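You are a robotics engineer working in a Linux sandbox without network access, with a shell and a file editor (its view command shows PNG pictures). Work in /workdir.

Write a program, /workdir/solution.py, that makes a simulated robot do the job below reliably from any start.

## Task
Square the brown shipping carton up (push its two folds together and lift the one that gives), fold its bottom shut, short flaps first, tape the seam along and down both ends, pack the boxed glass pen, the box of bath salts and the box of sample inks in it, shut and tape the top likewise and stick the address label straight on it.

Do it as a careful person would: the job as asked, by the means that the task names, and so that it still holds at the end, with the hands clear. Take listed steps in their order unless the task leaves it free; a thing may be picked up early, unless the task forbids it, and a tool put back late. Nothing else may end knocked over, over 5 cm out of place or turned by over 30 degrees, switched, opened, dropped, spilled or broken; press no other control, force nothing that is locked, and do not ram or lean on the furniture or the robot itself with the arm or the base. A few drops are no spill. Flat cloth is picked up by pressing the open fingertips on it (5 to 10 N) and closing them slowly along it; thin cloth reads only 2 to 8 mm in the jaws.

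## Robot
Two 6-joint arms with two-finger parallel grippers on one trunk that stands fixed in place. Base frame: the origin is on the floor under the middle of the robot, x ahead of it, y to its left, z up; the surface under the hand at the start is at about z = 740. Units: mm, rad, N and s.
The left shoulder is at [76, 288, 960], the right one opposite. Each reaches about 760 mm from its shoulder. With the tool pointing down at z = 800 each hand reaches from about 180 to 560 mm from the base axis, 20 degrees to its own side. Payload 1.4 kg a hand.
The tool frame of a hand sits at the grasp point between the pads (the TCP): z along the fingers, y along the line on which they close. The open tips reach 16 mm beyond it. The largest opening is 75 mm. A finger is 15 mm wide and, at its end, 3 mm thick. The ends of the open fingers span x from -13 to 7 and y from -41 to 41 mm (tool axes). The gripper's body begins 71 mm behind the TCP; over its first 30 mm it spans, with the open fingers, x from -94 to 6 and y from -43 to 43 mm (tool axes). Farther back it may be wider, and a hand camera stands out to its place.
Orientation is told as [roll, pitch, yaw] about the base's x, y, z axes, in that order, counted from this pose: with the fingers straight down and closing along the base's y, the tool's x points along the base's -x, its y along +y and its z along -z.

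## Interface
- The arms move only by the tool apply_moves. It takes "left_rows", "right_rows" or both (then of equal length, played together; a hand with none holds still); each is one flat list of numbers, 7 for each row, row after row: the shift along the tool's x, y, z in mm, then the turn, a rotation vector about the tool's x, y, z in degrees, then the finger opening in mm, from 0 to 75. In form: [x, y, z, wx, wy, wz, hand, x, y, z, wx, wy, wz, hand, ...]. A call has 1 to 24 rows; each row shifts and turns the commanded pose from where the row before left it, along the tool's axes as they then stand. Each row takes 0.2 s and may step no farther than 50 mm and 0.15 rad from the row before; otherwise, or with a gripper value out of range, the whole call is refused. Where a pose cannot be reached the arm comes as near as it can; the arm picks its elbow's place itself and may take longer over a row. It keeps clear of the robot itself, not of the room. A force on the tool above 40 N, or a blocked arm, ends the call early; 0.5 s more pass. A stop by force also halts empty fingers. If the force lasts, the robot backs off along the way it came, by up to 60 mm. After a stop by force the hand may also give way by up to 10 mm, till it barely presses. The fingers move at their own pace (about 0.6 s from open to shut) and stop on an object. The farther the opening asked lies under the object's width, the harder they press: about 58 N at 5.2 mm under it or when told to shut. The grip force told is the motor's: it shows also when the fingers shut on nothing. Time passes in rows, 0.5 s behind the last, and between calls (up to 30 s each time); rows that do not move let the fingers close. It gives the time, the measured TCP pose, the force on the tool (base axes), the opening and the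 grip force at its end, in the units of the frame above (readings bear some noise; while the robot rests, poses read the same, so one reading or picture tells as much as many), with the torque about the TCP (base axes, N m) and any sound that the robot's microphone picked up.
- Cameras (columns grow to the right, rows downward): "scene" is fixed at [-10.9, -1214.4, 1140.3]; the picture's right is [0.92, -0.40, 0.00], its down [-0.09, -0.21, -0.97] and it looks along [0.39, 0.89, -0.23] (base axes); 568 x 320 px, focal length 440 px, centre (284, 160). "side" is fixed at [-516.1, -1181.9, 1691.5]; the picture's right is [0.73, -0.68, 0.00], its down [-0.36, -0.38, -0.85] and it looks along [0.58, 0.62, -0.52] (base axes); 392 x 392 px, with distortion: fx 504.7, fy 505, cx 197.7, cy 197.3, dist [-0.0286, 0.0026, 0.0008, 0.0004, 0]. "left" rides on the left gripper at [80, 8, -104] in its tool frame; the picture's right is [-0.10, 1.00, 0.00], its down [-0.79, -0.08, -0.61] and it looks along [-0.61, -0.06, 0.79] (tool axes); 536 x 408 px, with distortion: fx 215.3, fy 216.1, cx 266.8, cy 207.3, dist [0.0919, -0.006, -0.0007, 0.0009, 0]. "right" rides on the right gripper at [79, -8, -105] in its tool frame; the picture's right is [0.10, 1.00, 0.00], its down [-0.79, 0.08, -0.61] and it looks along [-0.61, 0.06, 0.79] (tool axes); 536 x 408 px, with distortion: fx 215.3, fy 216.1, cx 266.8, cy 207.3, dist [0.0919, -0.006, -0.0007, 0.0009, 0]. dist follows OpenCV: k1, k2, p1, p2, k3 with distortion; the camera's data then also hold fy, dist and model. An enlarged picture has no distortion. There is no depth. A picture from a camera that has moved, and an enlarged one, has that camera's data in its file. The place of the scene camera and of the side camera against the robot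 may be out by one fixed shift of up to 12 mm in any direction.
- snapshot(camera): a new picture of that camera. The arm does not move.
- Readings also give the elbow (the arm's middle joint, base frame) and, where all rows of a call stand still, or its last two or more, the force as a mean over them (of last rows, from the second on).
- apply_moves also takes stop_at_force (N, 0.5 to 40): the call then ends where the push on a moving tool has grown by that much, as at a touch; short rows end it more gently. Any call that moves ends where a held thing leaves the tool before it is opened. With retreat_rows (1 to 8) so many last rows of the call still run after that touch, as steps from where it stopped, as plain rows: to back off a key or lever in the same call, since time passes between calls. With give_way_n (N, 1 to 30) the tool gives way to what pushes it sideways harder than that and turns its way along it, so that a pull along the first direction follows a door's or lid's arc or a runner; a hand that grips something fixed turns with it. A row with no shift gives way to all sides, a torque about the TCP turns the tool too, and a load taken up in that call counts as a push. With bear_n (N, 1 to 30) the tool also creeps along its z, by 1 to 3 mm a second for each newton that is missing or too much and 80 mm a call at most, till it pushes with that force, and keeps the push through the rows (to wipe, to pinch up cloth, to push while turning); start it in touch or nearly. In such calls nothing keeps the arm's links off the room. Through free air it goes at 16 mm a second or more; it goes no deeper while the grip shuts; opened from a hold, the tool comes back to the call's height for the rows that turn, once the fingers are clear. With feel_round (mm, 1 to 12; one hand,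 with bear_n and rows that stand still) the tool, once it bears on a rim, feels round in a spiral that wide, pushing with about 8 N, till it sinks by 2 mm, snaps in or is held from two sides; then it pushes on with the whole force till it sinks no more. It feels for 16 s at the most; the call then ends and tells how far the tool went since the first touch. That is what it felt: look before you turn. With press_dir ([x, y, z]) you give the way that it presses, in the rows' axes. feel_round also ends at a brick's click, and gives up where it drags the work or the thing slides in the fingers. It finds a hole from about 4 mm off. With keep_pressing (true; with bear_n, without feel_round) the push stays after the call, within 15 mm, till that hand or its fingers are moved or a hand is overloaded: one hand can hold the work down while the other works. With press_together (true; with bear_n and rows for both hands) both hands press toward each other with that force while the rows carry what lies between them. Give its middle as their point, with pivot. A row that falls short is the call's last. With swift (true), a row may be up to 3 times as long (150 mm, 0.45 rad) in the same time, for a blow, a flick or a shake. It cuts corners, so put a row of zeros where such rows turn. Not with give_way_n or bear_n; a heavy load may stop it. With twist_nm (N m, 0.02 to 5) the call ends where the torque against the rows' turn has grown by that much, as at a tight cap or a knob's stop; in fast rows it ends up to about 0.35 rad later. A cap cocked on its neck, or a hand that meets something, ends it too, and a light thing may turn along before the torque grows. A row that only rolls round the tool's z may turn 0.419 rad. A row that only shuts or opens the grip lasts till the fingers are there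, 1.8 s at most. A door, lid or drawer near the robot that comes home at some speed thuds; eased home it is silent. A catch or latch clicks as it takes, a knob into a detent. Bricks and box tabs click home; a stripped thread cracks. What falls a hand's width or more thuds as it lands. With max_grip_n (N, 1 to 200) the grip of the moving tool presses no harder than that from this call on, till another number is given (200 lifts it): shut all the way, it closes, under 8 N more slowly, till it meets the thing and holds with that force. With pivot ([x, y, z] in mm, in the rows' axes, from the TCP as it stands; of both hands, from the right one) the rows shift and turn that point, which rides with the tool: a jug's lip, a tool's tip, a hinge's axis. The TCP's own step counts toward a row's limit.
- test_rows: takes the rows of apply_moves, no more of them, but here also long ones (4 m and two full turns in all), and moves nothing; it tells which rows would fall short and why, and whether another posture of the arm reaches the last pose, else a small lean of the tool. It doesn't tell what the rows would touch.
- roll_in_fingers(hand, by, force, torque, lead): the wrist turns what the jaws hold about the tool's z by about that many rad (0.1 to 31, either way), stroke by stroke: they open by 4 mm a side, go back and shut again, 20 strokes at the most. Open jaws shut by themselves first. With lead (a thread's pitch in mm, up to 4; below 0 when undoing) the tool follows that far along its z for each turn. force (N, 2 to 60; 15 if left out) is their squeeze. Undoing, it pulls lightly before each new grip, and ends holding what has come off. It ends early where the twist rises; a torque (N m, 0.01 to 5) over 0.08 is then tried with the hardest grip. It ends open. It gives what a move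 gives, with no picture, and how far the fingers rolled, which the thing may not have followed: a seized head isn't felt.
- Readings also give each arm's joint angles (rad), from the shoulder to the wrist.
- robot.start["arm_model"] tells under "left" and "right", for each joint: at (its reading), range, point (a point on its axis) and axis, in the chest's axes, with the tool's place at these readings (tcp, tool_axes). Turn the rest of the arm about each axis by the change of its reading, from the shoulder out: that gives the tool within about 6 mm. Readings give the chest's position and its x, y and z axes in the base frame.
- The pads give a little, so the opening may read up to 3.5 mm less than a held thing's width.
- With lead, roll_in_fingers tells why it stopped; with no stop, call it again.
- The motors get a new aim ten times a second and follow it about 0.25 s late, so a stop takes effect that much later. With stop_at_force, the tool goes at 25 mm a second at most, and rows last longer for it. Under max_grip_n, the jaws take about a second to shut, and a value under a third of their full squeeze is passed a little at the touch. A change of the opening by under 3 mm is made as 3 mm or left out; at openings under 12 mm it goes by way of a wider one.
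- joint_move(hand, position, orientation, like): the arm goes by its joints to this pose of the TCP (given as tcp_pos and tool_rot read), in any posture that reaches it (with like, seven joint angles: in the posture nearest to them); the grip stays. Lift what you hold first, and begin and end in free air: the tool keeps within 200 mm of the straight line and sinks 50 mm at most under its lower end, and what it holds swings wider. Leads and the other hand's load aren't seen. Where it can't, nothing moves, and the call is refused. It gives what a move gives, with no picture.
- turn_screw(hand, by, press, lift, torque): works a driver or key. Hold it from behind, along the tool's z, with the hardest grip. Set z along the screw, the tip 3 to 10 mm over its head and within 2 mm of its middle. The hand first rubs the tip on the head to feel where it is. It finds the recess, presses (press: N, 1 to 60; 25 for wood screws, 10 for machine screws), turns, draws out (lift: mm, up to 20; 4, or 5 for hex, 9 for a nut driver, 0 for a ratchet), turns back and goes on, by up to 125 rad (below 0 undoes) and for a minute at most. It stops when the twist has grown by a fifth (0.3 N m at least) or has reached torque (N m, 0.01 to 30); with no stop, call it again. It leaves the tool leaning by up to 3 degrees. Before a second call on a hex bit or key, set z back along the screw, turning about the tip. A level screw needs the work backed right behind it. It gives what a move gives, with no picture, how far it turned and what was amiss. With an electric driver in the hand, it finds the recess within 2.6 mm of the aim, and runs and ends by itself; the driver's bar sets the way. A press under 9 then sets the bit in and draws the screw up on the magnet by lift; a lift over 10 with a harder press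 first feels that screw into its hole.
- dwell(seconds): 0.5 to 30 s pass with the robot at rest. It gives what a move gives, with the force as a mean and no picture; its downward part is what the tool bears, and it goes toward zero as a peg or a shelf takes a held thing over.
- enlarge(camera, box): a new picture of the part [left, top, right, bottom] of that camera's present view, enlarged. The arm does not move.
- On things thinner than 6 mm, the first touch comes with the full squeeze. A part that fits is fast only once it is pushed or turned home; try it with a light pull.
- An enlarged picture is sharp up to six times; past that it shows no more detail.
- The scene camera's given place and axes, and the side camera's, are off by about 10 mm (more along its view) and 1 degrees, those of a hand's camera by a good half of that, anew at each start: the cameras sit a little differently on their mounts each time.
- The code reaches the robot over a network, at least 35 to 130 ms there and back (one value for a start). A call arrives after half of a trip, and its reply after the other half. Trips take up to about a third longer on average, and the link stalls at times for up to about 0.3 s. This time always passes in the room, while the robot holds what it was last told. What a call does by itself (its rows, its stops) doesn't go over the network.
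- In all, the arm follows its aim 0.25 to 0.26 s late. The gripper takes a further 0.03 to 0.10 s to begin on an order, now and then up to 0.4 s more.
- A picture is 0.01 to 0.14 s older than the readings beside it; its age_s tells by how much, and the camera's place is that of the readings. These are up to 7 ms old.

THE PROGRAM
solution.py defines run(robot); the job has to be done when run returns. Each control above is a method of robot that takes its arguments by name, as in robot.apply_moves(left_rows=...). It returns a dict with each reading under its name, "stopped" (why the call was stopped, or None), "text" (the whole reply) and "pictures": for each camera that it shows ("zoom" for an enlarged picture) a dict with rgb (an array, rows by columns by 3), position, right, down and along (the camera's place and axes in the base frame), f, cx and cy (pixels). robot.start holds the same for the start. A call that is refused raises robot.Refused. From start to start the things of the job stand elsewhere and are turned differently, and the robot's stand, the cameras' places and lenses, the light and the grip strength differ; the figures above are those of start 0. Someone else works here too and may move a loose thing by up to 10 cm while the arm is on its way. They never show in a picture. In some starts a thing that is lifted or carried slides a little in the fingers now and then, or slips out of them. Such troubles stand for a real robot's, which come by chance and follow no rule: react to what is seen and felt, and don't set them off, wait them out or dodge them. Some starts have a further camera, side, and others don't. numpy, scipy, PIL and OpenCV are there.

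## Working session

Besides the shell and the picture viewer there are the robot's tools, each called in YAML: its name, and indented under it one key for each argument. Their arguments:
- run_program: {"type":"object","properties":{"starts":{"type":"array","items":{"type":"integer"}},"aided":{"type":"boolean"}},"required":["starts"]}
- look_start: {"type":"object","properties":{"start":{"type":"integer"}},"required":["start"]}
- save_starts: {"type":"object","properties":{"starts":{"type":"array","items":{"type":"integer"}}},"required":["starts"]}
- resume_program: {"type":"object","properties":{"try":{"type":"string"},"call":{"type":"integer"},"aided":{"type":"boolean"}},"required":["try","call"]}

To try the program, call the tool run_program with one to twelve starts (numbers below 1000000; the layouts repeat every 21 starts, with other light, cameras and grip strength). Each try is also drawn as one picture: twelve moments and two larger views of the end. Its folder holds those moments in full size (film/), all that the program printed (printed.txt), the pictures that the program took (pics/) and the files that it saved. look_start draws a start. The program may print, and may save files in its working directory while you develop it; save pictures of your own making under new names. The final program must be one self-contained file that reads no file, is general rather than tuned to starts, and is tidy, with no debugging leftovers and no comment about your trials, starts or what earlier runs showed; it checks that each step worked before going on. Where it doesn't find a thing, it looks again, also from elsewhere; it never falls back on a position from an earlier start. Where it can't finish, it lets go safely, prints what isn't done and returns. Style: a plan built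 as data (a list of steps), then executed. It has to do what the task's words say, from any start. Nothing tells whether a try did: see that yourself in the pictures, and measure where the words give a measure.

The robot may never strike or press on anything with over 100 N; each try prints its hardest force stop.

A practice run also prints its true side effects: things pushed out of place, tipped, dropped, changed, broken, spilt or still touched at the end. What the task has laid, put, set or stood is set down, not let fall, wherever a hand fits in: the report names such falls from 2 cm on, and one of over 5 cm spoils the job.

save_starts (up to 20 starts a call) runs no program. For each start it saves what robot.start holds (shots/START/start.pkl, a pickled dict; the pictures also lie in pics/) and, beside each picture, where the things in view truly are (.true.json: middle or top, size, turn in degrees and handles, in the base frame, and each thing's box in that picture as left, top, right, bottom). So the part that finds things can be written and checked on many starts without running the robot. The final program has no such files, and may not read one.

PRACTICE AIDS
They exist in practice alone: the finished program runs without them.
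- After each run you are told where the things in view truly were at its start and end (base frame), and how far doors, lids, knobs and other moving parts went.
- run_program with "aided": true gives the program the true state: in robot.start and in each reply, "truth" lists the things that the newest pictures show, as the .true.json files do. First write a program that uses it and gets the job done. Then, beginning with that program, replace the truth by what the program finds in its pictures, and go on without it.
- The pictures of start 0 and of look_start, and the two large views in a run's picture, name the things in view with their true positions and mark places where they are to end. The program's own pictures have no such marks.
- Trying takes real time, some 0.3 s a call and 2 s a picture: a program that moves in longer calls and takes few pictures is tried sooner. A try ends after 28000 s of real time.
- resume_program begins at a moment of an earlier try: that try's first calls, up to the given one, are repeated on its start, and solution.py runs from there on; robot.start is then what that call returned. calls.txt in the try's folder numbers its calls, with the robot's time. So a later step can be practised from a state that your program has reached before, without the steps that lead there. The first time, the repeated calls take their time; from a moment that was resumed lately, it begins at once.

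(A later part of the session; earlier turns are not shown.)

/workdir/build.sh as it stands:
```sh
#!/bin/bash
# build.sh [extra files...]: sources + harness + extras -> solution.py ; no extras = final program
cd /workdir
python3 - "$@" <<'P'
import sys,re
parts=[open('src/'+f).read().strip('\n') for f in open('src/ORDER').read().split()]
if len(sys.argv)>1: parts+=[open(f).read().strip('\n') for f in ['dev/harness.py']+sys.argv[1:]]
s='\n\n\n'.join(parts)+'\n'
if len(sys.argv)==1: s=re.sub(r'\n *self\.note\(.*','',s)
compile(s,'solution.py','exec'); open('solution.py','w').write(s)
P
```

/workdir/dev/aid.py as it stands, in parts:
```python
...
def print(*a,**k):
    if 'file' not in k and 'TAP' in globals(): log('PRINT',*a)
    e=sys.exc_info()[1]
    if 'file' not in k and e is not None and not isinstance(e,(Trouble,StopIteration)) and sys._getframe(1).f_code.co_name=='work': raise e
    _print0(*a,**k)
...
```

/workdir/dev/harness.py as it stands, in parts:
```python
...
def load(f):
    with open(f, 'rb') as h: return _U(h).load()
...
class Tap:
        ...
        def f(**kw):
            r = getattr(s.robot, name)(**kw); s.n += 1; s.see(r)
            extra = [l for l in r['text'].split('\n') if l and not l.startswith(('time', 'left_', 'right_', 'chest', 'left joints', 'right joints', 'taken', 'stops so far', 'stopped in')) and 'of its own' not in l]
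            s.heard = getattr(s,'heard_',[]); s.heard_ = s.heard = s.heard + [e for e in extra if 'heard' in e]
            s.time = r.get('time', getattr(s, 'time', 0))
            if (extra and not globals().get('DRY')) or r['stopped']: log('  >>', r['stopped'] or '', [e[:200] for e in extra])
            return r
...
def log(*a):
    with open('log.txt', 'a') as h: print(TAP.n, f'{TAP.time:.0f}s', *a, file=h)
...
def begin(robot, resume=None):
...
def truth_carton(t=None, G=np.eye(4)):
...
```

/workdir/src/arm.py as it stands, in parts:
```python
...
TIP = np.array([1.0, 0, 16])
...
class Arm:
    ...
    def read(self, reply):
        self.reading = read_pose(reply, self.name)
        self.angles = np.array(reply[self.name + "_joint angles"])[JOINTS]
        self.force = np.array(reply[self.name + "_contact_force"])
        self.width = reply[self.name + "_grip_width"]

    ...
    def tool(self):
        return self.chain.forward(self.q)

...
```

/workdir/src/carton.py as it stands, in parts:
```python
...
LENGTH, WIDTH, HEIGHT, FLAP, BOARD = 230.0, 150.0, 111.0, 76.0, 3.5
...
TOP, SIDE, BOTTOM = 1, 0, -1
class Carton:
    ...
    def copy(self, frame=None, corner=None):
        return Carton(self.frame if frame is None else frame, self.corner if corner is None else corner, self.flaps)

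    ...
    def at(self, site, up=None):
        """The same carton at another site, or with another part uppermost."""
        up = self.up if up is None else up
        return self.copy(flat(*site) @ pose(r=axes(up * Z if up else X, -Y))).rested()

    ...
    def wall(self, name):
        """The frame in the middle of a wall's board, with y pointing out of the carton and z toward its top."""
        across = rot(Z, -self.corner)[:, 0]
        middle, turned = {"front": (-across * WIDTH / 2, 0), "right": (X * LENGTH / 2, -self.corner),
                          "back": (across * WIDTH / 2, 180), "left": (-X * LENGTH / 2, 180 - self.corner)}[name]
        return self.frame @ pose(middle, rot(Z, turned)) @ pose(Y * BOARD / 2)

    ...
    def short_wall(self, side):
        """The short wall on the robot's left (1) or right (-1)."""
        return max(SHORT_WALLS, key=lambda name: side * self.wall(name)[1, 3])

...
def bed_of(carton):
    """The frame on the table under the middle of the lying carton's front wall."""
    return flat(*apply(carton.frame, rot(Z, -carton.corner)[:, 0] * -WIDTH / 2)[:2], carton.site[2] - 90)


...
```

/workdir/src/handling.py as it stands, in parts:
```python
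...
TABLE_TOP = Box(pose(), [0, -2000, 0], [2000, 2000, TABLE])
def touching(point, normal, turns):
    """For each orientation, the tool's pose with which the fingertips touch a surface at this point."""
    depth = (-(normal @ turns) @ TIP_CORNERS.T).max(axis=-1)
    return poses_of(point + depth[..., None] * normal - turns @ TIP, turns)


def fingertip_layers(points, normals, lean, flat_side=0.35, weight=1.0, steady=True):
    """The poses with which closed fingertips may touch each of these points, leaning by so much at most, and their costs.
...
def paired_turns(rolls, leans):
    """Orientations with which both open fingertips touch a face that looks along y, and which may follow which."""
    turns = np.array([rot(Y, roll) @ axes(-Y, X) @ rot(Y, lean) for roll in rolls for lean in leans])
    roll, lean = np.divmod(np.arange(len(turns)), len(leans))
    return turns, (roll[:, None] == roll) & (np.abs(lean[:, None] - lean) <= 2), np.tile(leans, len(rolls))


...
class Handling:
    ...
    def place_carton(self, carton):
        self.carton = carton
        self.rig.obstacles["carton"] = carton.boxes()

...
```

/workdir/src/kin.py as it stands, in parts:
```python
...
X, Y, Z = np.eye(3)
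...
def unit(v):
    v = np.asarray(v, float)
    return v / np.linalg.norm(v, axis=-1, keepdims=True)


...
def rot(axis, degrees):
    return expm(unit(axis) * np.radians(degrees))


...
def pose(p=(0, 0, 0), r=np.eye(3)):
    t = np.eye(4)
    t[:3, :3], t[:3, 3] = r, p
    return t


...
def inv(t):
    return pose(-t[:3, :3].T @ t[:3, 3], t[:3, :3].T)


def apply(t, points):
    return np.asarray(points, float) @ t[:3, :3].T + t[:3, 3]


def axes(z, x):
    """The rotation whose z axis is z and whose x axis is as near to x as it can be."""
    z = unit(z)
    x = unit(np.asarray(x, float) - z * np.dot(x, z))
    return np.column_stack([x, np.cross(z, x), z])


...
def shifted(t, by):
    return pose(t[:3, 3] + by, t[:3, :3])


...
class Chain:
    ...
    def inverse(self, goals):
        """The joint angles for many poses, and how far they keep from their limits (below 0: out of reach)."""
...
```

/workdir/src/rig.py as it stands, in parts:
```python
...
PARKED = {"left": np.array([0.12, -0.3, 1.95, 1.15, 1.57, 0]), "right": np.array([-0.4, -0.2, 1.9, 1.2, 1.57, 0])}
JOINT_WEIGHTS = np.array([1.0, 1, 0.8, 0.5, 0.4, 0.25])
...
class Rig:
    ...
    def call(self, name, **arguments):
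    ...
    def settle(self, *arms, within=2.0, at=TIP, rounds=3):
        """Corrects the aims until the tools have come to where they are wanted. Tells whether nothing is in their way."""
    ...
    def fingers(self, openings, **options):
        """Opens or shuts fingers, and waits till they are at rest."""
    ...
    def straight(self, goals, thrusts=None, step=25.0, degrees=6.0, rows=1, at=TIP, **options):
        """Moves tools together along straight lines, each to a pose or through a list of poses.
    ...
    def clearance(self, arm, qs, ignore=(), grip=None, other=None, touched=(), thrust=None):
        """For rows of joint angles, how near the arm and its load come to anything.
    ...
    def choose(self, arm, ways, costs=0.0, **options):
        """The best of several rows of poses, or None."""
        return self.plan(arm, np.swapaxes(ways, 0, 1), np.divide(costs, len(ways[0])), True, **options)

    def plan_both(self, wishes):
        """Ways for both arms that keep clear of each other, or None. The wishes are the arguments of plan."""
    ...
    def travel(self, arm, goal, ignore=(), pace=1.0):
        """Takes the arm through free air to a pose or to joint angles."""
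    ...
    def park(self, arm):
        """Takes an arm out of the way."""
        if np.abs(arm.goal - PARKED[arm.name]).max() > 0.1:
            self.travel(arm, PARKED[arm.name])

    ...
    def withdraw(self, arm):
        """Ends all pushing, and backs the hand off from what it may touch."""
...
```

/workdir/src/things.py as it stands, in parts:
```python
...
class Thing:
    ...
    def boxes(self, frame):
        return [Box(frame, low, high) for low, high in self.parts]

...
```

```bash
cd /workdir && head -c 700 runs/071*/calls.txt; echo; tail -3 runs/071*/calls.txt | cut -c1-300; ls runs/071*/; cat tools/lib.py; grep -v arrived runs/067*/log.txt | cut -c1-250 | head -14
```

```text
1 0.1 s snapshot
2 0.6 s snapshot
3 1.0 s snapshot
4 1.5 s snapshot
5 3.1 s apply_moves
6 6.1 s apply_moves
7 6.3 s snapshot
8 12.4 s apply_moves
9 13.4 s apply_moves
10 13.5 s snapshot
11 19.2 s apply_moves
12 19.3 s snapshot
13 23.7 s apply_moves
14 23.8 s snapshot
15 30.1 s apply_moves
16 32.1 s apply_moves
17 32.2 s snapshot
18 38.9 s apply_moves
19 40.1 s apply_moves
20 40.2 s snapshot
21 46.9 s apply_moves
22 48.5 s apply_moves
23 48.6 s snapshot
24 53.9 s apply_moves
25 58.8 s apply_moves
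26 58.9 s snapshot
27 65.5 s apply_moves
28 67.5 s apply_moves
29 67.6 s snapshot
30 71.3 s apply_moves
31 71.4 s snapshot
32 77.9 s apply_moves
33 78.0 s snapshot
34 84.8 s apply_moves
35 85.8 s app
242 420.0 s snapshot
243 420.2 s snapshot
244 420.3 s snapshot
calls.txt
film
film.png
log.txt
pics
printed.txt
solution.py
trace.txt
import pickle,sys,glob,json,os
for _f in open('/workdir/src/ORDER').read().split(): exec(compile(open('/workdir/src/'+_f).read(),_f,'exec'))
exec(open('/workdir/dev/harness.py').read())
class FakeRobot:
    class Refused(Exception): pass
    def __init__(s,n): s.start=pickle.load(open(f'/workdir/shots/{n}/start.pkl','rb'))
def truth_of(n):
    return {SHORT(t['name']):t for f in glob.glob(f'/workdir/shots/{n}/pics/*.true.json') for t in json.load(open(f))['things']}
def carton_of(t):
    if 'c' in t: return flat(*t['c']['centre'][:2],t['c']['yaw'])
    w=t.get('c_back_wall') or t['c_right_wall']; yaw=heading(-np.array(w['axis']))-90
    T=flat(*w['pivot'][:2],yaw); return T@pose([-265 if 'c_back_wall' in t else -115,0,0])
_J=Job; exec(open('/workdir/exp/common.py').read()); Job=_J
177 369s clamp at [ 415.7 -202.5  818.7] x [-0.08, -1.0, -0.0] z [1.0, -0.08, 0.0] corner 92.1 bot(f,r,b,l) [0. 0. 0. 0.] top | l on [-2.7  0.8 -1. ] n [-0.33, 0.01, 0.94] e [-2.1 -3.9  3.1] F [ 1.  5. -1.] | r on [ 3.2  1.6 -0.9] n [0.3, -0.52, 0.8]
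179 370s k2 at [ 414.2 -202.   834.1] x [-0.06, -1.0, 0.01] z [1.0, -0.06, -0.02] corner 89.8 bot(f,r,b,l) [0. 0. 0. 0.] t | l on [-1.6  1.3 -0.6] n [-0.19, 0.01, 0.98] e [-5.1 -2.4 -3.3] F [-1.  7.  2.] | r on [ 4.8  1.9 -1.4] n [0.32, -0.55, 0.77] 
181 373s k3 at [ 416.2 -200.4  843.9] x [-0.06, -0.98, -0.21] z [1.0, -0.06, -0.03] corner 104.7 bot(f,r,b,l) [0. 0. 0. 0. | l on [-2.5  0.9 -3.2] n [-0.09, 0.01, 1.0] e [-5.  -7.4  5. ] F [-1.  2. -2.] | r on [45.5  0.5 -3.9] n [-0.0, -0.34, 0.94] e
183 375s k4 at [ 415.7 -194.5  865.4] x [-0.11, -0.97, -0.23] z [0.98, -0.07, -0.19] corner 110.1 bot(f,r,b,l) [0. 0. 0. 0 | l on [-3.5  1.5 -3.6] n [-0.16, 0.02, 0.99] e [ 0.3 -6.1  7.9] F [-0.  4. -3.] | r on [46.9  2.1 -3.9] n [-0.04, -0.29, 0.95]
185 376s k5 at [ 417.4 -187.3  863.8] x [-0.02, -0.92, -0.38] z [1.0, -0.02, -0.03] corner 111.5 bot(f,r,b,l) [0.  0.  0.1 | l on [ 0.5  1.4 -1.4] n [-0.03, 0.01, 1.0] e [-6.1 -9.2  4.7] F [ 2.  1. -4.] | r on [83.8 -1.7 -5.3] n [0.03, -0.4, 0.92] e 
187 378s k6 at [ 415.  -187.   818.5] x [-0.01, -1.0, -0.0] z [1.0, -0.01, -0.0] corner 85.2 bot(f,r,b,l) [-0.   0.   0.1  | l on [-100.8    0.3    0.4] n [0.04, 0.02, 1.0] e [ -7.5 -14.4   8.1] F [-1.  0. -5.] | r on [ 92.4 -23.5   1.5] n [0.07, -0.
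189 380s k7 at [ 415.8 -186.8  818.5] x [-0.01, -1.0, -0.0] z [1.0, -0.01, -0.0] corner 85.3 bot(f,r,b,l) [-0.   0.   0.1  | l on [-102.4    4.8    1.8] n [0.03, 0.01, 1.0] e [ -5.3 -14.1   9.1] F [-6.  2.  2.] | r on [ 93.2 -27.3   6. ] n [0.23, -0.
191 382s k8 at [ 418.  -184.2  818.5] x [0.01, -1.0, -0.0] z [1.0, 0.01, -0.0] corner 86.9 bot(f,r,b,l) [0.  0.  0.1 0. ]  | l on [-94.3   4.4   1.8] n [-0.02, 0.01, 1.0] e [ -4.6 -12.9   7.7] F [-2.  1.  1.] | r on [ 94.7 -26.4   7.2] n [0.17, -0.39
193 384s k9 at [ 423.6 -181.8  818.5] x [0.04, -1.0, -0.0] z [1.0, 0.04, -0.0] corner 88.1 bot(f,r,b,l) [0.  0.  0.1 0. ]  | l on [-78.8   3.4   2. ] n [-0.05, 0.0, 1.0] e [ -2.3 -13.4   6.1] F [-3.  1.  2.] | r on [ 95.9 -25.    7.9] n [0.08, -0.41,
195 385s k10 at [ 429.2 -182.2  818.5] x [0.05, -1.0, -0.0] z [1.0, 0.05, -0.0] corner 87.2 bot(f,r,b,l) [0.2 0.  0.1 0. ]  | l on [-57.4   4.8  -3.2] n [-0.05, 0.02, 1.0] e [ -3.  -12.9   4.8] F [-2.  1.  3.] | r on [ 94.8 -25.6   7.2] n [0.04, -0.4
```

View /workdir/runs/071_start3/film.png

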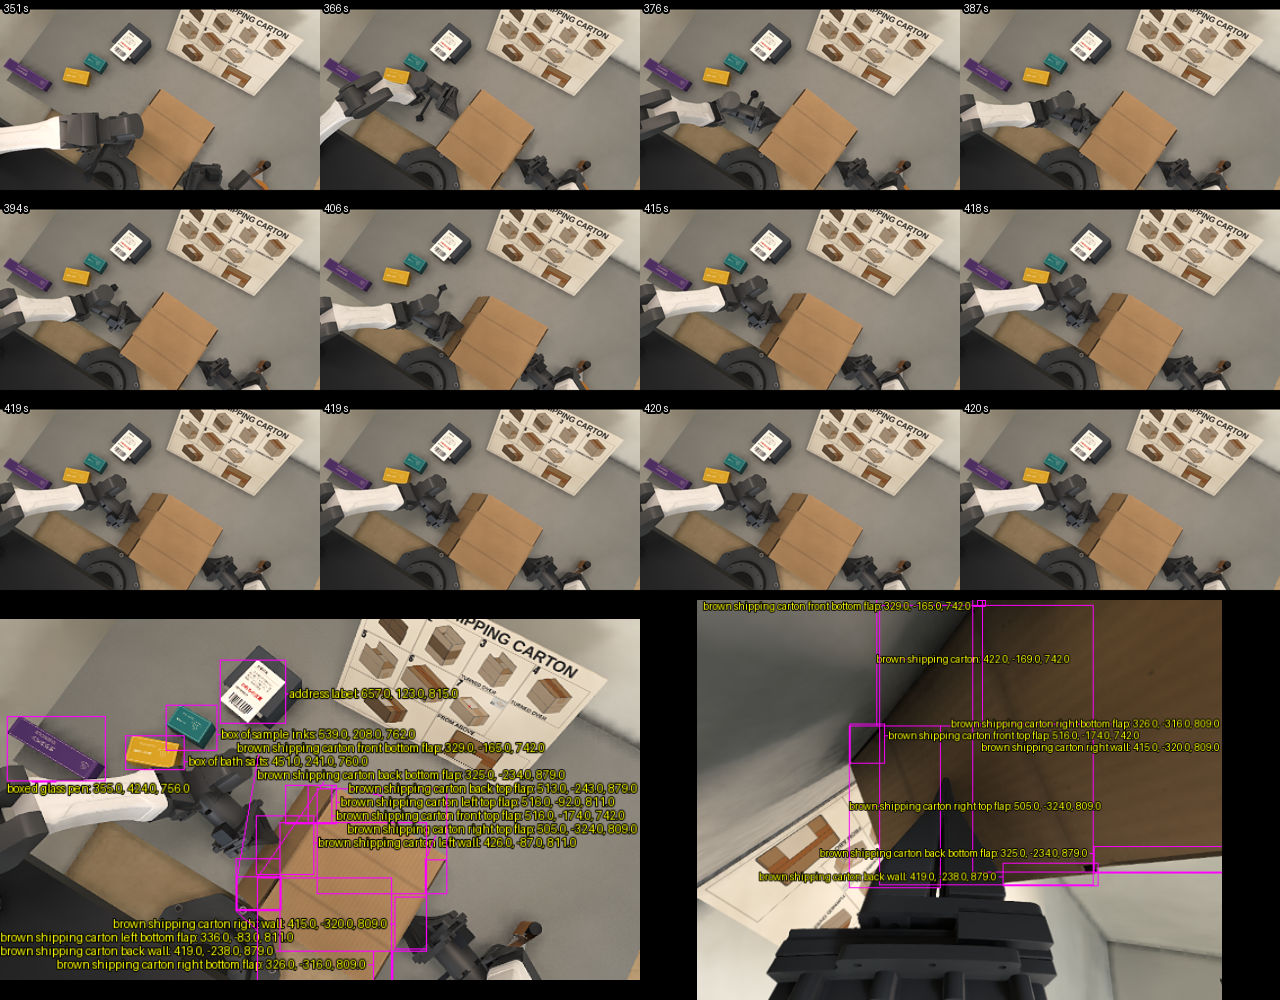

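```bash
cd /workdir && cat > /tmp/a.py <<'E'
exec(open('/workdir/tools/lib.py').read())
job=load(glob.glob('/workdir/runs/062_start3/ck_0049_s4*')[0])['job']; rig=job.rig; rig.squeeze=0.; a=rig.right; l=rig.left; c=job.hands.carton
def best(a,spot,x,y,grip):
    turns=np.array([rot(Z,r)@Rotation.align_vectors([-Z],[unit([np.tan(np.radians(x)),s*np.tan(np.radians(y)),1])])[0].as_matrix() for r in range(0,360,15) for s in (1,-1)])
    P=touching(spot,Z,turns); ways=np.array([[shifted(p,22*Z),p] for p in P]); qs,_=a.chain.inverse(P)
    return rig.choose(a,ways,np.linalg.norm((qs-a.goal)*JOINT_WEIGHTS,axis=1),touched=[[TABLE_TOP,*c.boxes()]]*2,ignore=('table','carton'),room=2,grip=grip)
a.goal=PARKED['right']; bed=bed_of(c)
w=best(l,apply(bed,[-20,-80,9]),-15,0,75); l.goal=w.qs[1]
spot=apply(bed,[160,-85,10]); D=unit(np.cross(Z,spot-a.chain.points[0]))
tests=[(0,x,y) for y in (0,12,25,38) for x in ((-25,-10,4,16,28,40) if y in (0,25) else (40,28,16,4,-10,-25))]+[(75,x,0) for x in (-25,-10,4,16,28,40)]+[(75,4,12),(75,4,25),(8,4,0),(8,4,25)]
for grip,x,y in tests:
    w=best(a,spot,x,y,grip); a.goal=w.qs[0]
    if y: print(grip,x,y,(-Z@w.poses[1][:3,:3]).round(2).tolist(),(D@w.poses[1][:3,:3]).round(2).tolist())
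E
python3 /tmp/a.py
```

```text
0 40 12 [0.63, 0.16, 0.76] [0.12, 0.94, -0.3]
0 28 12 [0.46, 0.18, 0.87] [-0.07, 0.98, -0.17]
0 16 12 [0.27, 0.2, 0.94] [-0.3, 0.95, -0.12]
0 4 12 [0.07, -0.21, 0.98] [0.58, 0.8, 0.13]
0 -10 12 [-0.17, -0.2, 0.96] [0.86, 0.46, 0.25]
0 -25 12 [-0.41, -0.19, 0.89] [0.9, 0.08, 0.44]
0 -25 25 [-0.39, -0.39, 0.83] [0.85, 0.21, 0.49]
0 -10 25 [-0.16, -0.42, 0.89] [0.77, 0.51, 0.38]
0 4 25 [0.06, -0.42, 0.9] [0.43, 0.83, 0.36]
0 16 25 [0.25, -0.41, 0.88] [-0.05, 0.9, 0.43]
0 28 25 [0.43, -0.38, 0.82] [-0.31, 0.79, 0.53]
0 40 25 [0.61, -0.34, 0.72] [-0.35, 0.7, 0.62]
0 40 38 [0.55, -0.51, 0.66] [-0.15, 0.71, 0.68]
0 28 38 [0.39, -0.57, 0.73] [-0.06, 0.77, 0.63]
0 16 38 [0.22, -0.6, 0.77] [0.1, 0.8, 0.59]
0 4 38 [0.06, -0.61, 0.79] [0.3, 0.76, 0.57]
0 -10 38 [-0.14, -0.61, 0.78] [0.56, 0.6, 0.57]
0 -25 38 [-0.34, -0.58, 0.74] [0.86, 0.12, 0.49]
75 4 12 [0.07, -0.21, 0.98] [0.99, 0.17, -0.03]
75 4 25 [0.06, -0.42, 0.9] [0.82, 0.53, 0.19]
8 4 25 [0.06, -0.42, 0.9] [0.43, 0.83, 0.36]
```

```bash
cd /workdir && cat > exp/fr4.py <<'E'
RESUME='062_start3/ck_0049_s4*'
def run(robot):
    global JOB
    job=JOB=begin(robot,RESUME); rig=job.rig; a=rig.right; l=rig.left; c=job.hands.carton
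    def best(a,spot,x,y,grip):
        n=np.array([x,y,np.sqrt(1-x*x-y*y)]); base=axes(-Z,X)@axes(n,X).T
        turns=np.array([rot(Z,r)@base for r in range(0,360,12)])
        P=touching(spot,Z,turns)@pose([0,-np.sign(y)*grip/2,0]); ways=np.array([[shifted(p,14*Z),p] for p in P]); qs,_=a.chain.inverse(P)
        return rig.choose(a,ways,np.linalg.norm((qs-a.goal)*JOINT_WEIGHTS,axis=1),touched=[[TABLE_TOP,*c.boxes()]]*2,ignore=('table','carton'),room=2,grip=grip)
    rig.park(a); bed=bed_of(c)
    w=best(l,apply(bed,[-40,-80,9]),-.25,0,75); rig.travel(l,w.qs[0]); rig.straight({l:w.poses[[1,1]]},{l:[0*Z,-14*Z]},rows=2)
    spot=apply(bed,[165,-15,9]); log(spot); D=unit(np.cross(Z,spot-a.chain.points[0])); xs=[-.55,-.3,0,.3,.5]
    tests=[(0,x,y) for k,y in enumerate((.5,.3,.15,0,-.15,-.3,-.55)) for x in xs[::1-2*(k%2)]]+[(40,x,-.09) for x in (.3,0,-.3)]+[(40,x,.09) for x in (-.3,0,.3)]+[(20,0,.3)]
    for grip,x,y in tests:
        if a.grip!=grip: rig.fingers({a:grip})
        w=best(a,spot,x,y,grip)
        if w is None: log(grip,x,y,'none'); continue
        try:
            rig.travel(a,w.qs[0]); p=w.poses[1]
            rig.straight({a:[p,p]},{a:[0*Z,-5*Z]},rows=2)
            out=[]; p0=apply(a.tool,TIP); l0=apply(l.tool,TIP)
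            for d in (12,-12):
                rig.straight({a:shifted(p,d*D)},{a:-5*Z},step=6)
                out+=[(apply(a.tool,TIP)-p0)@D]
            log(grip,x,y,'n',(-Z@a.tool[:3,:3]).round(2).tolist()[:2],'span %.0f'%(out[0]-out[1]),np.array(out),'z %.0f'%p0[2],'left %.0f'%np.linalg.norm(apply(l.tool,TIP)-l0))
            rig.straight({a:[a.tool,shifted(a.tool,16*Z)]},rows=2)
        except Trouble as t: log(grip,x,y,t); rig.withdraw(a)
E
./build.sh dev/aid.py exp/fr4.py && echo ok
```

```text
ok
```

resume_program:
  try: "062_start3"
  call: 49
  aided: true

```text
start 3: the program ran to its end; ended at 425 s after 207 calls; force stops 0; side effects: po carton left is still touched; po carton left bottom is still touched; picture: runs/072_start3/film.png
truly, at the start (base frame, mm): boxed glass pen middle [348.0, 189.0, 756.0], turned -84.0 degrees; brown shipping carton inside top [477.0, -71.0, 818.0], turned -98.0 degrees; box of bath salts middle [451.0, 241.0, 760.0], turned 109.0 degrees; box of sample inks middle [539.0, 208.0, 762.0], turned 90.0 degrees; address label middle [657.0, 123.0, 815.0], turned -100.0 degrees; brown shipping carton back bottom flap middle [414.0, -214.0, 751.0], turned to 0.0 degrees (shut 90.0, open 0.0); brown shipping carton front bottom flap middle [433.0, -65.0, 742.0], turned to 0.0 degrees (shut 90.0, open 0.0); brown shipping carton left bottom flap middle [442.0, -26.0, 748.0], turned to 0.0 degrees (shut 90.0, open 0.0); brown shipping carton back wall middle [507.0, -226.0, 751.0], turned to 178.0 degrees (shut 90.0, open 0.0); brown shipping carton left wall middle [531.0, -38.0, 748.0], turned to 2.0 degrees (shut 90.0, open 0.0); brown shipping carton back top flap middle [600.0, -238.0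, 751.0], turned to 0.0 degrees (shut 90.0, open 0.0); brown shipping carton front top flap middle [619.0, -90.0, 742.0], turned to 0.0 degrees (shut 90.0, open 0.0); brown shipping carton left top flap middle [621.0, -49.0, 748.0], turned to 0.0 degrees (shut 90.0, open 0.0); label feeder middle [682.0, 119.0, 777.0], turned -100.0 degrees
truly, at the end (base frame, mm): brown shipping carton middle [530.0, -79.0, 742.0], turned -97.0 degrees; boxed glass pen middle [348.0, 189.0, 756.0], turned -84.0 degrees; brown shipping carton inside top [481.0, -73.0, 818.0], turned -97.0 degrees; box of bath salts middle [451.0, 241.0, 760.0], turned 109.0 degrees; box of sample inks middle [539.0, 208.0, 762.0], turned 90.0 degrees; address label middle [657.0, 123.0, 815.0], turned -100.0 degrees; brown shipping carton left bottom flap middle [446.0, -28.0, 748.0], turned to 0.3 degrees (shut 90.0, open 0.0); brown shipping carton back wall middle [513.0, -228.0, 751.0], turned to 178.0 degrees (shut 90.0, open 0.0); brown shipping carton front bottom flap middle [437.0, -68.0, 742.0], turned to -0.0 degrees (shut 90.0, open 0.0); brown shipping carton left wall middle [535.0, -39.0, 748.0], turned to 2.0 degrees (shut 90.0, open 0.0); brown shipping carton back bottom flap middle [419.0, -216.0, 751.0], turned to 0.0 degrees (shut 90.0, open 0.0); brown shipping carton back top flap middle [606.0, -239.0, 751.0], turned to 0.0 degrees (shut 90.0, open 0.0); brown shipping carton left top flap middle [624.0, -50.0, 748.0], turned to 0.0 degrees (shut 90.0, open 0.0); brown shipping carton front top flap middle [624.0, -90.0, 742.0], turned to -0.0 degrees (shut 90.0, open 0.0); label feeder middle [682.0, 119.0, 777.0], turned -100.0 degrees; red tape gun middle [497.0, -537.0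, 769.0], turned -1.0 degrees
truly, parts that move: brown shipping carton back bottom flap turns from 90 (shut) to 0 (open) degrees: 0 at the start, 0 to 0 on the way, 0 at the end; brown shipping carton front bottom flap turns from 90 (shut) to 0 (open) degrees: 0 at the start, 0 to 0 on the way, -0 at the end; brown shipping carton left bottom flap turns from 90 (shut) to 0 (open) degrees: 0 at the start, 0 to 0.3 on the way, 0.3 at the end; brown shipping carton back wall turns from 90 (shut) to 0 (open) degrees: 178 at the start, 178 to 178 on the way, 178 at the end; brown shipping carton left wall turns from 90 (shut) to 0 (open) degrees: 2 at the start, 2 to 2 on the way, 2 at the end; brown shipping carton back top flap turns from 90 (shut) to 0 (open) degrees: 0 at the start, 0 to 0 on the way, 0 at the end; brown shipping carton front top flap turns from 90 (shut) to 0 (open) degrees: 0 at the start, 0 to 0 on the way, -0 at the end; brown shipping carton left top flap turns from 90 (shut) to 0 (open) degrees: 0 at the start, 0 to 0 on the way, 0 at the end
```

```bash
cd /workdir && grep -v arrived runs/072*/log.txt | cut -d' ' -f3- | cut -c1-120
```

```text
[ 489.7 -238.   749. ]
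0 -0.55 0.5 none
0 -0.3 0.5 n [-0.29, 0.51] span 2 [ 0.6 -1.2] z 754 left 1
0 0 0.5 n [0.02, 0.5] span 3 [ 1.4 -1.8] z 752 left 0
0 0.3 0.5 n [0.32, 0.49] span 3 [ 1.4 -1.7] z 754 left 1
0 0.5 0.5 n [0.5, 0.51] span 20 [  9.6 -10. ] z 755 left 0
0 0.5 0.3 n [0.52, 0.28] span 3 [ 0.9 -1.6] z 755 left 0
0 0.3 0.3 n [0.32, 0.28] span 2 [ 1.9 -0.3] z 754 left 0
0 0 0.3 n [0.02, 0.3] span 2 [ 1.6 -0.6] z 753 left 0
0 -0.3 0.3 n [-0.28, 0.3] span 3 [ 1.6 -1.1] z 755 left 0
0 -0.55 0.3 n [-0.56, 0.31] span 2 [ 1.1 -0.8] z 756 left 0
0 -0.55 0.15 n [-0.56, 0.17] span 1 [1.8 0.5] z 756 left 0
0 -0.3 0.15 n [-0.32, 0.15] span 3 [ 1.4 -1.3] z 755 left 0
0 0 0.15 n [-0.02, 0.16] span 2 [ 0.4 -1.8] z 753 left 0
0 0.3 0.15 n [0.29, 0.15] span 3 [ 1.5 -1.8] z 756 left 0
0 0.5 0.15 n [0.49, 0.14] span 3 [3.  0.3] z 756 left 0
0 0.5 0 n [0.49, 0.0] span 3 [ 1. -2.] z 756 left 0
0 0.3 0 n [0.27, 0.0] span 4 [ 1.9 -1.6] z 755 left 0
0 0 0 n [-0.02, -0.0] span 4 [ 1.6 -2.2] z 753 left 0
0 -0.3 0 n [-0.32, 0.01] span 2 [ 1.  -0.9] z 755 left 0
0 -0.55 0 n [-0.57, 0.01] span 2 [ 0.8 -1. ] z 756 left 0
0 -0.55 -0.15 n [-0.57, -0.13] span 3 [ 0.9 -2.1] z 756 left 0
0 -0.3 -0.15 n [-0.31, -0.15] span 2 [ 0.4 -1.4] z 755 left 0
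0 0 -0.15 n [-0.02, -0.16] span 2 [ 0.6 -1.6] z 753 left 0
0 0.3 -0.15 n [0.3, -0.18] span 2 [ 1.4 -0.9] z 755 left 0
0 0.5 -0.15 n [0.51, -0.18] span 3 [ 0.9 -2. ] z 756 left 0
0 0.5 -0.3 n [0.51, -0.32] span 3 [ 1.1 -2. ] z 756 left 0
0 0.3 -0.3 n [0.3, -0.33] span 3 [ 1.2 -1.6] z 755 left 0
0 0 -0.3 n [-0.01, -0.32] span 3 [ 1.5 -1. ] z 753 left 0
0 -0.3 -0.3 n [-0.31, -0.31] span 2 [ 0.5 -1.9] z 755 left 0
0 -0.55 -0.3 n [-0.56, -0.3] span 2 [ 0.6 -1.4] z 756 left 0
0 -0.55 -0.55 none
0 -0.3 -0.55 n [-0.32, -0.56] span 3 [ 1.7 -0.8] z 755 left 0
0 0 -0.55 n [-0.01, -0.57] span 3 [ 1.8 -1.1] z 754 left 0
0 0.3 -0.55 n [0.29, -0.57] span 2 [ 0.7 -1.8] z 755 left 0
0 0.5 -0.55 n [0.5, -0.56] span 18 [10.5 -7.5] z 756 left 0
40 0.3 -0.09 n [0.31, -0.11] span 3 [ 2.1 -1.2] z 757 left 0
40 0 -0.09 n [0.01, -0.08] span 4 [ 2.  -1.6] z 755 left 0
40 -0.3 -0.09 n [-0.29, -0.08] span 3 [ 1.1 -1.9] z 757 left 0
40 -0.3 0.09 n [-0.29, 0.1] span 2 [ 1.6 -0.7] z 757 left 0
40 0 0.09 n [0.02, 0.08] span 2 [ 1.1 -0.5] z 756 left 0
40 0.3 0.09 n [0.32, 0.09] span 3 [ 1.1 -1.8] z 757 left 0
20 0 0.3 n [0.01, 0.29] span 2 [ 2.  -0.3] z 756 left 0
```

```bash
cd /workdir && cat > /tmp/a.py <<'E'
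exec(open('/workdir/tools/lib.py').read())
job=load(glob.glob('/workdir/runs/062_start3/ck_0167*')[0])['job']; rig=job.rig; rig.squeeze=0.; L,R=rig.arms; c0=job.hands.carton; L.grip=R.grip=0
print(c0.site,c0.corner)
for n,site,corner in [((0,0),(415.7,-203.3,-4.5),92.6),((-.45,0),(413,-203,-5),98),((-.58,0),(416,-214,-7),96),((-.45,.17),(414,-214,-6),93),((-.3,.2),(413,-212,-5),91),((-.3,.33),(416,-210,-4),88),((0,.2),(420,-213,-2),65)]:
    c=c0.copy(corner=corner).at(site); job.hands.place_carton(c); n=np.array([*n,np.sqrt(1-n[0]**2-n[1]**2)])
    faces={a:c.wall(c.short_wall(a.side))@pose(Y*BOARD/2) for a in rig.arms}
    F={a:np.array([f@pose(10*Y),f,shifted(f,15*Z)]) for a,f in faces.items()}
    sc=dict(ignore=('carton',),grip=0,touched=[c.boxes()]*3)
    nl=faces[L][:3,1]; base=axes(-nl,Z)@axes(n,X).T
    rt=np.array([rot(nl,r)@base for r in range(0,360,6)])
    lay=np.array([touching(f[:3,3],nl,rt) for f in F[L]]); cost=np.linalg.norm((L.chain.inverse(lay[0])[0]-L.goal)*JOINT_WEIGHTS,axis=1)
    lr=fingertip_layers(F[R][:,:3,3],F[R][:,:3,1],45,weight=3); lr['costs']=lr['costs']+3*np.linalg.norm((R.chain.inverse(lr['layers'][0])[0]-R.goal)*JOINT_WEIGHTS,axis=1)
    ways=rig.plan_both({L:dict(layers=lay,costs=cost,links=True,**sc),R:dict(**lr,**sc)})
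    if not ways: print('none'); continue
    for a,w in ways.items(): a.goal=w.qs[0]
    print(*[f"| {a.name[0]} n {(-faces[a][:3,1]@ways[a].poses[1][:3,:3]).round(2).tolist()} up {(Z@ways[a].poses[1][:3,:3]).round(2).tolist()}" for a in rig.arms])
E
python3 /tmp/a.py; grep straight runs/071*/trace.txt | cut -c1-170 | head -36
```

```text
[ 415.2 -201.1   -5. ] 92.23416917649105
| l n [0.0, 0.0, 1.0] up [-0.31, -0.95, 0.05] | r n [-0.27, 0.32, 0.91] up [-0.84, 0.35, -0.42]
| l n [-0.45, 0.0, 0.89] up [-0.72, 0.66, -0.21] | r n [-0.2, 0.27, 0.94] up [-0.84, 0.35, -0.42]
| l n [-0.58, -0.0, 0.81] up [-0.76, 0.5, -0.41] | r n [-0.24, 0.26, 0.94] up [-0.84, 0.35, -0.42]
| l n [-0.45, 0.17, 0.88] up [-0.62, 0.68, -0.39] | r n [-0.28, 0.29, 0.92] up [-0.84, 0.35, -0.42]
| l n [-0.3, 0.2, 0.93] up [-0.57, 0.76, -0.33] | r n [-0.3, 0.32, 0.9] up [-0.84, 0.35, -0.42]
| l n [-0.3, 0.33, 0.9] up [-0.28, 0.85, -0.45] | r n [-0.34, 0.35, 0.87] up [-0.84, 0.35, -0.42]
| l n [0.0, 0.2, 0.98] up [-0.61, 0.58, -0.55] | r n [-0.24, 0.64, 0.73] up [-0.69, 0.69, -0.24]
172 360s +0.5 trial>straight | l [425 -76 820] e[-0.6 -1.   1.5] 0.3d L0.0 F[0 0 2] w0 | r [ 404 -333  821] e[-1.6 -0.1  1.2] 0.3d L0.0 F[0 0 1] w0 
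173 362s +1.8 trial>straight | l [424 -87 821] e[-1.6 -2.1  2.3] 0.4d L0.0 F[2 6 1] w0 | r [ 405 -321  821] e[-1.6  2.   1.9] 0.4d L0.0 F[-1 -6  1] w0 
175 364s +1.7 trial>straight | l [422 -87 831] e[-3.2 -1.4 -2.7] 0.3d L0.0 F[ 6  5 -5] w0 | r [ 402 -316  838] e[-4.   6.8  3.9] 2.2d L0.0 F[-1 -7 -1] w0 
177 366s +2.3 trial>straight | l [423 -76 814] e[-2.9 -0.9 -4.6] 0.6d L0.0 F[ 5 -2 -6] w0 | r [ 405 -332  822] e[-0.5  0.6  2.3] 0.2d L0.0 F[-2  4  0] w0 
181 372s +1.0 trial>straight | l [427 -82 817] e[ 0.  -0.1  2.8] 0.5d L0.0 F[0 0 2] w0 | r [ 398 -339  822] e[-0.4  1.1  2.1] 0.2d L0.0 F[1 1 0] w0 
183 374s +2.2 trial>straight | l [423 -95 818] e[-2.4 -2.8  2.1] 0.6d L0.6 F[ 2  7 -3] w0 | r [ 398 -330  819] e[-0.9  0.7  0.3] 0.3d L0.0 F[-3 -6  1] w0 
185 376s +1.7 trial>straight | l [428 -99 846] e[ 2.3 -6.5 14.6] 3.1d L0.6 F[ 2  7 -5] w0 | r [ 397 -330  832] e[-1.8  0.4 -1.2] 0.2d L0.0 F[-3 -5  1] w0 
187 378s +2.1 trial>straight | l [425 -84 812] e[-1.6 -1.2 -2.2] 0.4d L0.6 F[ 0 -2  3] w0 | r [ 397 -339  821] e[-1.2  1.5  1. ] 0.1d L0.0 F[-1  1  0] w0 
190 380s +0.5 trial>straight | l [429 -85 822] e[-0.4 -2.   3.6] 0.6d L0.0 F[-3  2  2] w0 | r [ 399 -342  821] e[-1.3  1.1  1.4] 0.2d L0.0 F[-3  4  0] w0 
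192 383s +1.7 trial>straight | l [426 -95 818] e[-2.5 -2.1 -0.9] 0.6d L0.6 F[0 7 0] w0 | r [ 401 -331  821] e[-0.5  2.   2. ] 0.5d L0.0 F[-2 -5  1] w0 
194 384s +1.8 trial>straight | l [426 -95 830] e[-2.7 -1.6 -3.8] 0.7d L0.6 F[ 1  6 -4] w0 | r [ 400 -331  833] e[-1.8  2.6 -0.6] 0.6d L0.0 F[ 0 -7 -2] w0 
196 386s +2.0 trial>straight | l [428 -83 811] e[-1.7  0.3 -6.6] 1.1d L0.6 F[ 1 -3 -2] w0 | r [ 400 -342  821] e[-0.5  0.9  2. ] 0.2d L0.0 F[-2  4  1] w0 
198 388s +0.8 trial>straight | l [425 -82 815] e[-2.   0.4 -3. ] 0.5d L0.6 F[-3  2  2] w0 | r [ 398 -341  819] e[-2.9  1.2 -0.1] 0.2d L0.0 F[ 1 -1  0] w0 
200 391s +1.9 trial>straight | l [426 -95 821] e[-0.1 -2.6  2.4] 1.0d L0.7 F[0 8 0] w0 | r [ 404 -331  821] e[2.  1.3 2. ] 0.3d L0.9 F[-2 -6  1] w0 
202 392s +1.7 trial>straight | l [427 -95 834] e[ 0.5 -2.2  0.9] 1.2d L0.7 F[ 0  8 -3] w0 | r [ 404 -330  835] e[1.6 1.5 0.7] 0.5d L0.9 F[-1 -8 -1] w0 
204 394s +2.1 trial>straight | l [430 -83 816] e[ 2.2 -0.2 -1.9] 0.1d L0.7 F[ 5 -3 -3] w0 | r [ 402 -342  821] e[1.2 0.3 1.5] 0.4d L0.9 F[-4  5  2] w0 
206 395s +0.7 trial>straight | l [425 -82 818] e[ 0.1  0.3 -1.3] 0.3d L0.7 F[-3  0  3] w0 | r [ 403 -342  820] e[ 0.9 -0.2  2.4] 0.3d L0.9 F[-2  3  1] w0 
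208 398s +1.8 trial>straight | l [423 -94 820] e[-0.8 -1.4  0.9] 1.0d L0.7 F[-1  8  0] w0 | r [ 403 -329  818] e[ 0.4  2.7 -0.1] 0.9d L0.8 F[-2 -5  0] w0 
210 399s +1.6 trial>straight | l [423 -93 833] e[-0.4 -0.9 -0.8] 0.9d L0.7 F[ 0  7 -3] w0 | r [ 404 -330  832] e[ 1.9  1.9 -1. ] 0.4d L0.8 F[ 1 -8 -2] w0 
212 401s +1.8 trial>straight | l [424 -81 815] e[-0.6  1.6 -3.9] 0.6d L0.7 F[ 5 -5 -5] w0 | r [ 402 -341  817] e[ 0.7  0.7 -0.2] 0.4d L0.8 F[-4  4  2] w0 
215 404s +0.5 trial>straight | l [424 -80 819] e[ 0.   0.4 -0.7] 0.4d L0.0 F[0 1 1] w0 | r [ 406 -340  816] e[0.6 0.  0.5] 0.2d L0.8 F[-4  2  3] w0 
216 406s +1.6 trial>straight | l [ 409 -109  829] e[-14.7 -19.2  11. ] 4.9d L0.0 F[ 0  3 -1] w0 | r [ 405 -311  827] e[-0.5 18.9 10.4] 4.9d L0.8 F[ 0 -2  0] w0 
218 408s +1.6 trial>straight | l [ 411 -116  852] e[-12.2 -26.2  18.9] 6.7d L0.0 F[-2  5 -1] w0 | r [ 402 -309  843] e[-3.7 21.2 10.9] 6.0d L0.8 F[ 1 -2 -2] w0 
220 410s +2.3 trial>straight | l [421 -81 815] e[-3.7 -0.3 -5.3] 0.8d L0.0 F[ 2 -2 -2] w0 | r [ 406 -338  815] e[ 0.6  1.6 -0. ] 0.3d L0.8 F[ 1 -1 -1] w0 
223 413s +0.9 trial>straight | l [426 -79 819] e[0.3 0.6 0.8] 0.3d L0.0 F[-4  4  1] w0 | r [ 414 -334  806] e[ 0.3  0.5 -1.4] 0.7d L0.8 F[-1  1  1] w0 
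224 415s +1.6 trial>straight | l [421 -90 814] e[-4.  -1.8 -0.1] 0.3d L0.0 F[1 6 3] w0 | r [ 419 -321  820] e[4.3 4.7 8.8] 3.5d L0.8 F[ 3 -9 -1] w0 
226 416s +1.6 trial>straight | l [422 -92 825] e[-3.2 -3.8 -4.7] 0.6d L0.0 F[ 2  4 -1] w0 | r [ 416 -317  839] e[ 1.5  8.5 12.6] 4.5d L0.8 F[ 2 -8 -2] w0 
228 418s +1.8 trial>straight | l [423 -80 813] e[-2.7 -0.4 -5.1] 0.8d L0.0 F[ 4 -3 -2] w0 | r [ 416 -334  807] e[1.9 0.7 0. ] 0.3d L0.8 F[-3  4  2] w0 
```

```bash
cd /workdir && cat > /tmp/a.py <<'E'
exec(open('/workdir/tools/lib.py').read())
job=load(glob.glob('/workdir/runs/062_start3/ck_0167*')[0])['job']; rig=job.rig; rig.squeeze=0.; L,R=rig.arms; c0=job.hands.carton; L.grip=R.grip=0
print(np.degrees(R.chain.low),np.degrees(R.chain.high))
for site in [(415,-201,-5),(415,-170,3),(415,-140,-5),(380,-170,-5),(450,-165,3)]:
  for up in (SIDE,BOTTOM):
    c=c0.at(site,up); f=c.wall(c.short_wall(-1))@pose(Y*BOARD/2); nr=f[:3,1]; out=[]
    for pitch in (-10,0,7,14,21,28):
        best={}
        for swing in range(-10,56,3):
            z=rot(Z,-swing)@(-nr*np.cos(np.radians(pitch))-Z*np.sin(np.radians(pitch)))
            turns=np.array([axes(z,Z)@rot(Z,r) for r in range(0,360,10)]); P=touching(f[:3,3],nr,turns); P2=np.array([shifted(p,20*nr) for p in P])
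            qs,sl=R.chain.inverse(P); sl=np.minimum(sl,R.chain.inverse(P2)[1]); ok=sl>0
            if ok.any():
                ok[ok]=rig.clearance(R,qs[ok],ignore=('carton','arm','tape gun'),grip=0,touched=c.boxes())>5
            for t in turns[ok]:
                n=-nr@t; k='+' if n[1]>0 else '-'
                best.setdefault(k,(swing,n.round(2).tolist()[:2]))
        out.append(f'p{pitch}:'+' '.join(f'{k}{v[0]}' for k,v in sorted(best.items())))
    print(site,up,' | '.join(out))
E
python3 /tmp/a.py
```

```text
[-142.1  -81.9   28.6  -85.1    4.9 -111.9] [167.3 112.3 170.   81.3 174.8 114.6]
(415, -201, -5) 0 p-10: | p0: | p7:+20 -17 | p14:+14 -8 | p21:+5 -2 | p28:+-1 --4
(415, -201, -5) -1 p-10: | p0: | p7:+29 -23 | p14:+20 -17 | p21:+14 -11 | p28:+8 -5
(415, -170, 3) 0 p-10: | p0:+41 -41 | p7:+23 -20 | p14:+17 -11 | p21:+11 -5 | p28:+5 --1
(415, -170, 3) -1 p-10: | p0: | p7:+29 -26 | p14:+23 -20 | p21:+17 -14 | p28:+14 -8
(415, -140, -5) 0 p-10: | p0: | p7:+11 -5 | p14:+-1 --1 | p21:+-7 --10 | p28:+-10 --10
(415, -140, -5) -1 p-10: | p0: | p7:+17 -14 | p14:+8 -5 | p21:+2 --1 | p28:+-4 --7
(380, -170, -5) 0 p-10: | p0: | p7:+17 -8 | p14:+5 --1 | p21:+-4 --7 | p28:+-10 --10
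(380, -170, -5) -1 p-10: | p0: | p7:+23 -17 | p14:+14 -11 | p21:+5 -2 | p28:+-1 --4
(450, -165, 3) 0 p-10: | p0:+38 -38 | p7:+23 -20 | p14:+17 -11 | p21:+11 -8 | p28:+5 -2
(450, -165, 3) -1 p-10: | p0: | p7:+29 -26 | p14:+23 -20 | p21:+17 -14 | p28:+14 -8
```

```bash
cd /workdir && cat > exp/fr5.py <<'E'
RESUME='062_start3/ck_0167*'
def run(robot):
    global JOB
    job=JOB=begin(robot,RESUME); rig=job.rig; hands=job.hands; L,R=rig.arms
    def now():
        rig.call('snapshot',camera='scene'); return truth_carton(G=job.G)
    def on(c,a): return apply(inv(c.wall(c.short_wall(a.side))),apply(a.tool,TIP))
    def trial(pitch,sign,sx=0,force=8):
        c=now(); hands.place_carton(c)
        faces={a:c.wall(c.short_wall(a.side))@pose(Y*BOARD/2) for a in rig.arms}
        F={a:np.array([f@pose(12*Y),f,shifted(f,14*Z)]) for a,f in faces.items()}
        turns,links,leans=paired_turns(np.arange(0,360,15),np.arange(-21,29,7)); sc=dict(ignore=('carton',),touched=[c.boxes()]*3)
        nr=faces[R][:3,1]; h=unit(nr*[1,1,0])
        rt=np.array([axes(rot(Z,-s)@(-h*np.cos(np.radians(pitch))-Z*np.sin(np.radians(pitch))),Z)@rot(Z,r) for s in range(-9,40,3) for r in range(0,360,10)])
        n=-nr@rt; ok=(n[:,1]*sign>.15)&(n[:,0]<.4)&(n[:,0]*sx>=0); rt,n=rt[ok],n[ok]
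        ways=rig.plan_both({L:dict(layers=F[L][:,None]@touching(0*Y,Y,turns),costs=(leans/25)**2,links=links,grip=75,**sc),R:dict(layers=[touching(f[:3,3],nr,rt) for f in F[R]],costs=6*(1-n[:,2]),links=True,grip=0,**sc)})
        if not ways: return log('trial',pitch,sign,'no plan')
        for a,w in ways.items():
            if np.abs(a.goal-w.qs[0]).max()>.25: rig.travel(a,w.qs[0])
        rig.straight({a:w.poses[0] for a,w in ways.items()}); rig.settle(L,R,within=2,rounds=2)
        push={a:-faces[a][:3,1] for a in ways}; T={a:force*push[a] for a in ways}
        rig.straight({a:[shifted(w.poses[1],2*push[a]),w.poses[1]] for a,w in ways.items()},{a:[0*Z,T[a]] for a in T},rows=3)
        c0=now(); p0={a:on(c0,a) for a in ways}
        rig.straight({a:w.poses[2] for a,w in ways.items()},{a:T[a]+.7*Z for a in T},step=12,rows=3)
        c2=now(); p2={a:on(c2,a) for a in ways}; ends=[(c2.wall(c.short_wall(a.side))[2,3]-c0.wall(c.short_wall(a.side))[2,3]).round(1) for a in rig.arms]
        log('trial',pitch,sign,*[f"| {a.name[0]} n {(-c2.wall(c.short_wall(a.side))[:3,1]@a.tool[:3,:3]).round(2).tolist()[:2]} up {(Z@a.tool[:3,:3]).round(2).tolist()} slip {np.linalg.norm((p2[a]-p0[a])[[0,2]]):.1f} rise {e}" for a,e in zip(rig.arms,ends)],'corner',round(c2.corner))
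        rig.straight({a:[w.poses[1],w.poses[1],w.poses[0]] for a,w in ways.items()},{a:[T[a],0*Z,0*Z] for a in T},step=12,rows=2)
    rig.fingers({L:75,R:0})
    for t in [(12,-1),(12,1),(8,-1),(17,-1),(22,-1),(28,-1),(34,-1),(17,1),(14,1),(14,-1,1),(14,-1,-1),(22,1,1),(22,1,-1)]:
        try: trial(*t)
        except Exception: log(traceback.format_exc()[-400:]); rig.withdraw(L); rig.withdraw(R)
E
./build.sh dev/aid.py exp/fr5.py && echo ok
```

```text
ok
```

resume_program:
  try: "062_start3"
  call: 167
  aided: true

```text
start 3: the program ran to its end; ended at 510 s after 113 calls; force stops 0; side effects: none; picture: runs/073_start3/film.png
truly, at the start (base frame, mm): boxed glass pen middle [348.0, 189.0, 756.0], turned -84.0 degrees; brown shipping carton inside top [477.0, -71.0, 818.0], turned -98.0 degrees; box of bath salts middle [451.0, 241.0, 760.0], turned 109.0 degrees; box of sample inks middle [539.0, 208.0, 762.0], turned 90.0 degrees; address label middle [657.0, 123.0, 815.0], turned -100.0 degrees; brown shipping carton back bottom flap middle [414.0, -214.0, 751.0], turned to 0.0 degrees (shut 90.0, open 0.0); brown shipping carton front bottom flap middle [433.0, -65.0, 742.0], turned to 0.0 degrees (shut 90.0, open 0.0); brown shipping carton left bottom flap middle [442.0, -26.0, 748.0], turned to 0.0 degrees (shut 90.0, open 0.0); brown shipping carton back wall middle [507.0, -226.0, 751.0], turned to 178.0 degrees (shut 90.0, open 0.0); brown shipping carton left wall middle [531.0, -38.0, 748.0], turned to 2.0 degrees (shut 90.0, open 0.0); brown shipping carton back top flap middle [600.0, -238.0, 751.0], turned to 0.0 degrees (shut 90.0, open 0.0); brown shipping carton front top flap middle [619.0, -90.0, 742.0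], turned to 0.0 degrees (shut 90.0, open 0.0); brown shipping carton left top flap middle [621.0, -49.0, 748.0], turned to 0.0 degrees (shut 90.0, open 0.0); label feeder middle [682.0, 119.0, 777.0], turned -100.0 degrees
truly, at the end (base frame, mm): brown shipping carton middle [410.0, -182.0, 742.0], turned -96.0 degrees; boxed glass pen middle [355.0, 424.0, 756.0], turned 90.0 degrees; box of bath salts middle [451.0, 241.0, 760.0], turned 109.0 degrees; box of sample inks middle [539.0, 208.0, 762.0], turned 90.0 degrees; address label middle [657.0, 123.0, 815.0], turned -100.0 degrees; brown shipping carton right wall middle [395.0, -320.0, 815.0], turned to 72.8 degrees (shut 90.0, open 0.0); brown shipping carton left wall middle [420.0, -88.0, 816.0], turned to 72.8 degrees (shut 90.0, open 0.0); brown shipping carton right top flap middle [484.0, -329.0, 815.0], turned to 0.1 degrees (shut 90.0, open 0.0); brown shipping carton left bottom flap middle [331.0, -78.0, 816.0], turned to 0.0 degrees (shut 90.0, open 0.0); brown shipping carton left top flap middle [509.0, -97.0, 816.0], turned to 0.0 degrees (shut 90.0, open 0.0); brown shipping carton right bottom flap middle [306.0, -310.0, 815.0], turned to 0.0 degrees (shut 90.0, open 0.0); brown shipping carton back wall middle [405.0, -226.0, 889.0], turned to 107.2 degrees (shut 90.0, open 0.0); brown shipping carton back top flap middle [498.0, -236.0, 889.0], turned to 0.1 degrees (shut 90.0, open 0.0); brown shipping carton back bottom flap middle [312.0, -216.0, 889.0], turned to 0.1 degrees (shut 90.0, open 0.0); brown shipping carton front bottom flap middle [317.0, -172.0, 742.0], turned to 0.0 degrees (shut 90.0, open 0.0); brown shipping carton front top flap middle [503.0, -192.0, 742.0],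 turned to 0.9 degrees (shut 90.0, open 0.0)
truly, parts that move: brown shipping carton back bottom flap turns from 90 (shut) to 0 (open) degrees: 0 at the start, 0 to 0.1 on the way, 0.1 at the end; brown shipping carton front bottom flap turns from 90 (shut) to 0 (open) degrees: 0 at the start, 0 to 0 on the way, 0 at the end; brown shipping carton left bottom flap turns from 90 (shut) to 0 (open) degrees: 0 at the start, 0 to 0 on the way, 0 at the end; brown shipping carton back wall turns from 90 (shut) to 0 (open) degrees: 178 at the start, 86.9 to 178 on the way, 107.2 at the end; brown shipping carton left wall turns from 90 (shut) to 0 (open) degrees: 2 at the start, 2 to 93.1 on the way, 72.8 at the end; brown shipping carton back top flap turns from 90 (shut) to 0 (open) degrees: 0 at the start, 0 to 0.1 on the way, 0.1 at the end; brown shipping carton front top flap turns from 90 (shut) to 0 (open) degrees: 0 at the start, 0 to 0.9 on the way, 0.9 at the end; brown shipping carton left top flap turns from 90 (shut) to 0 (open) degrees: 0 at the start, 0 to 0 on the way, 0 at the end
```

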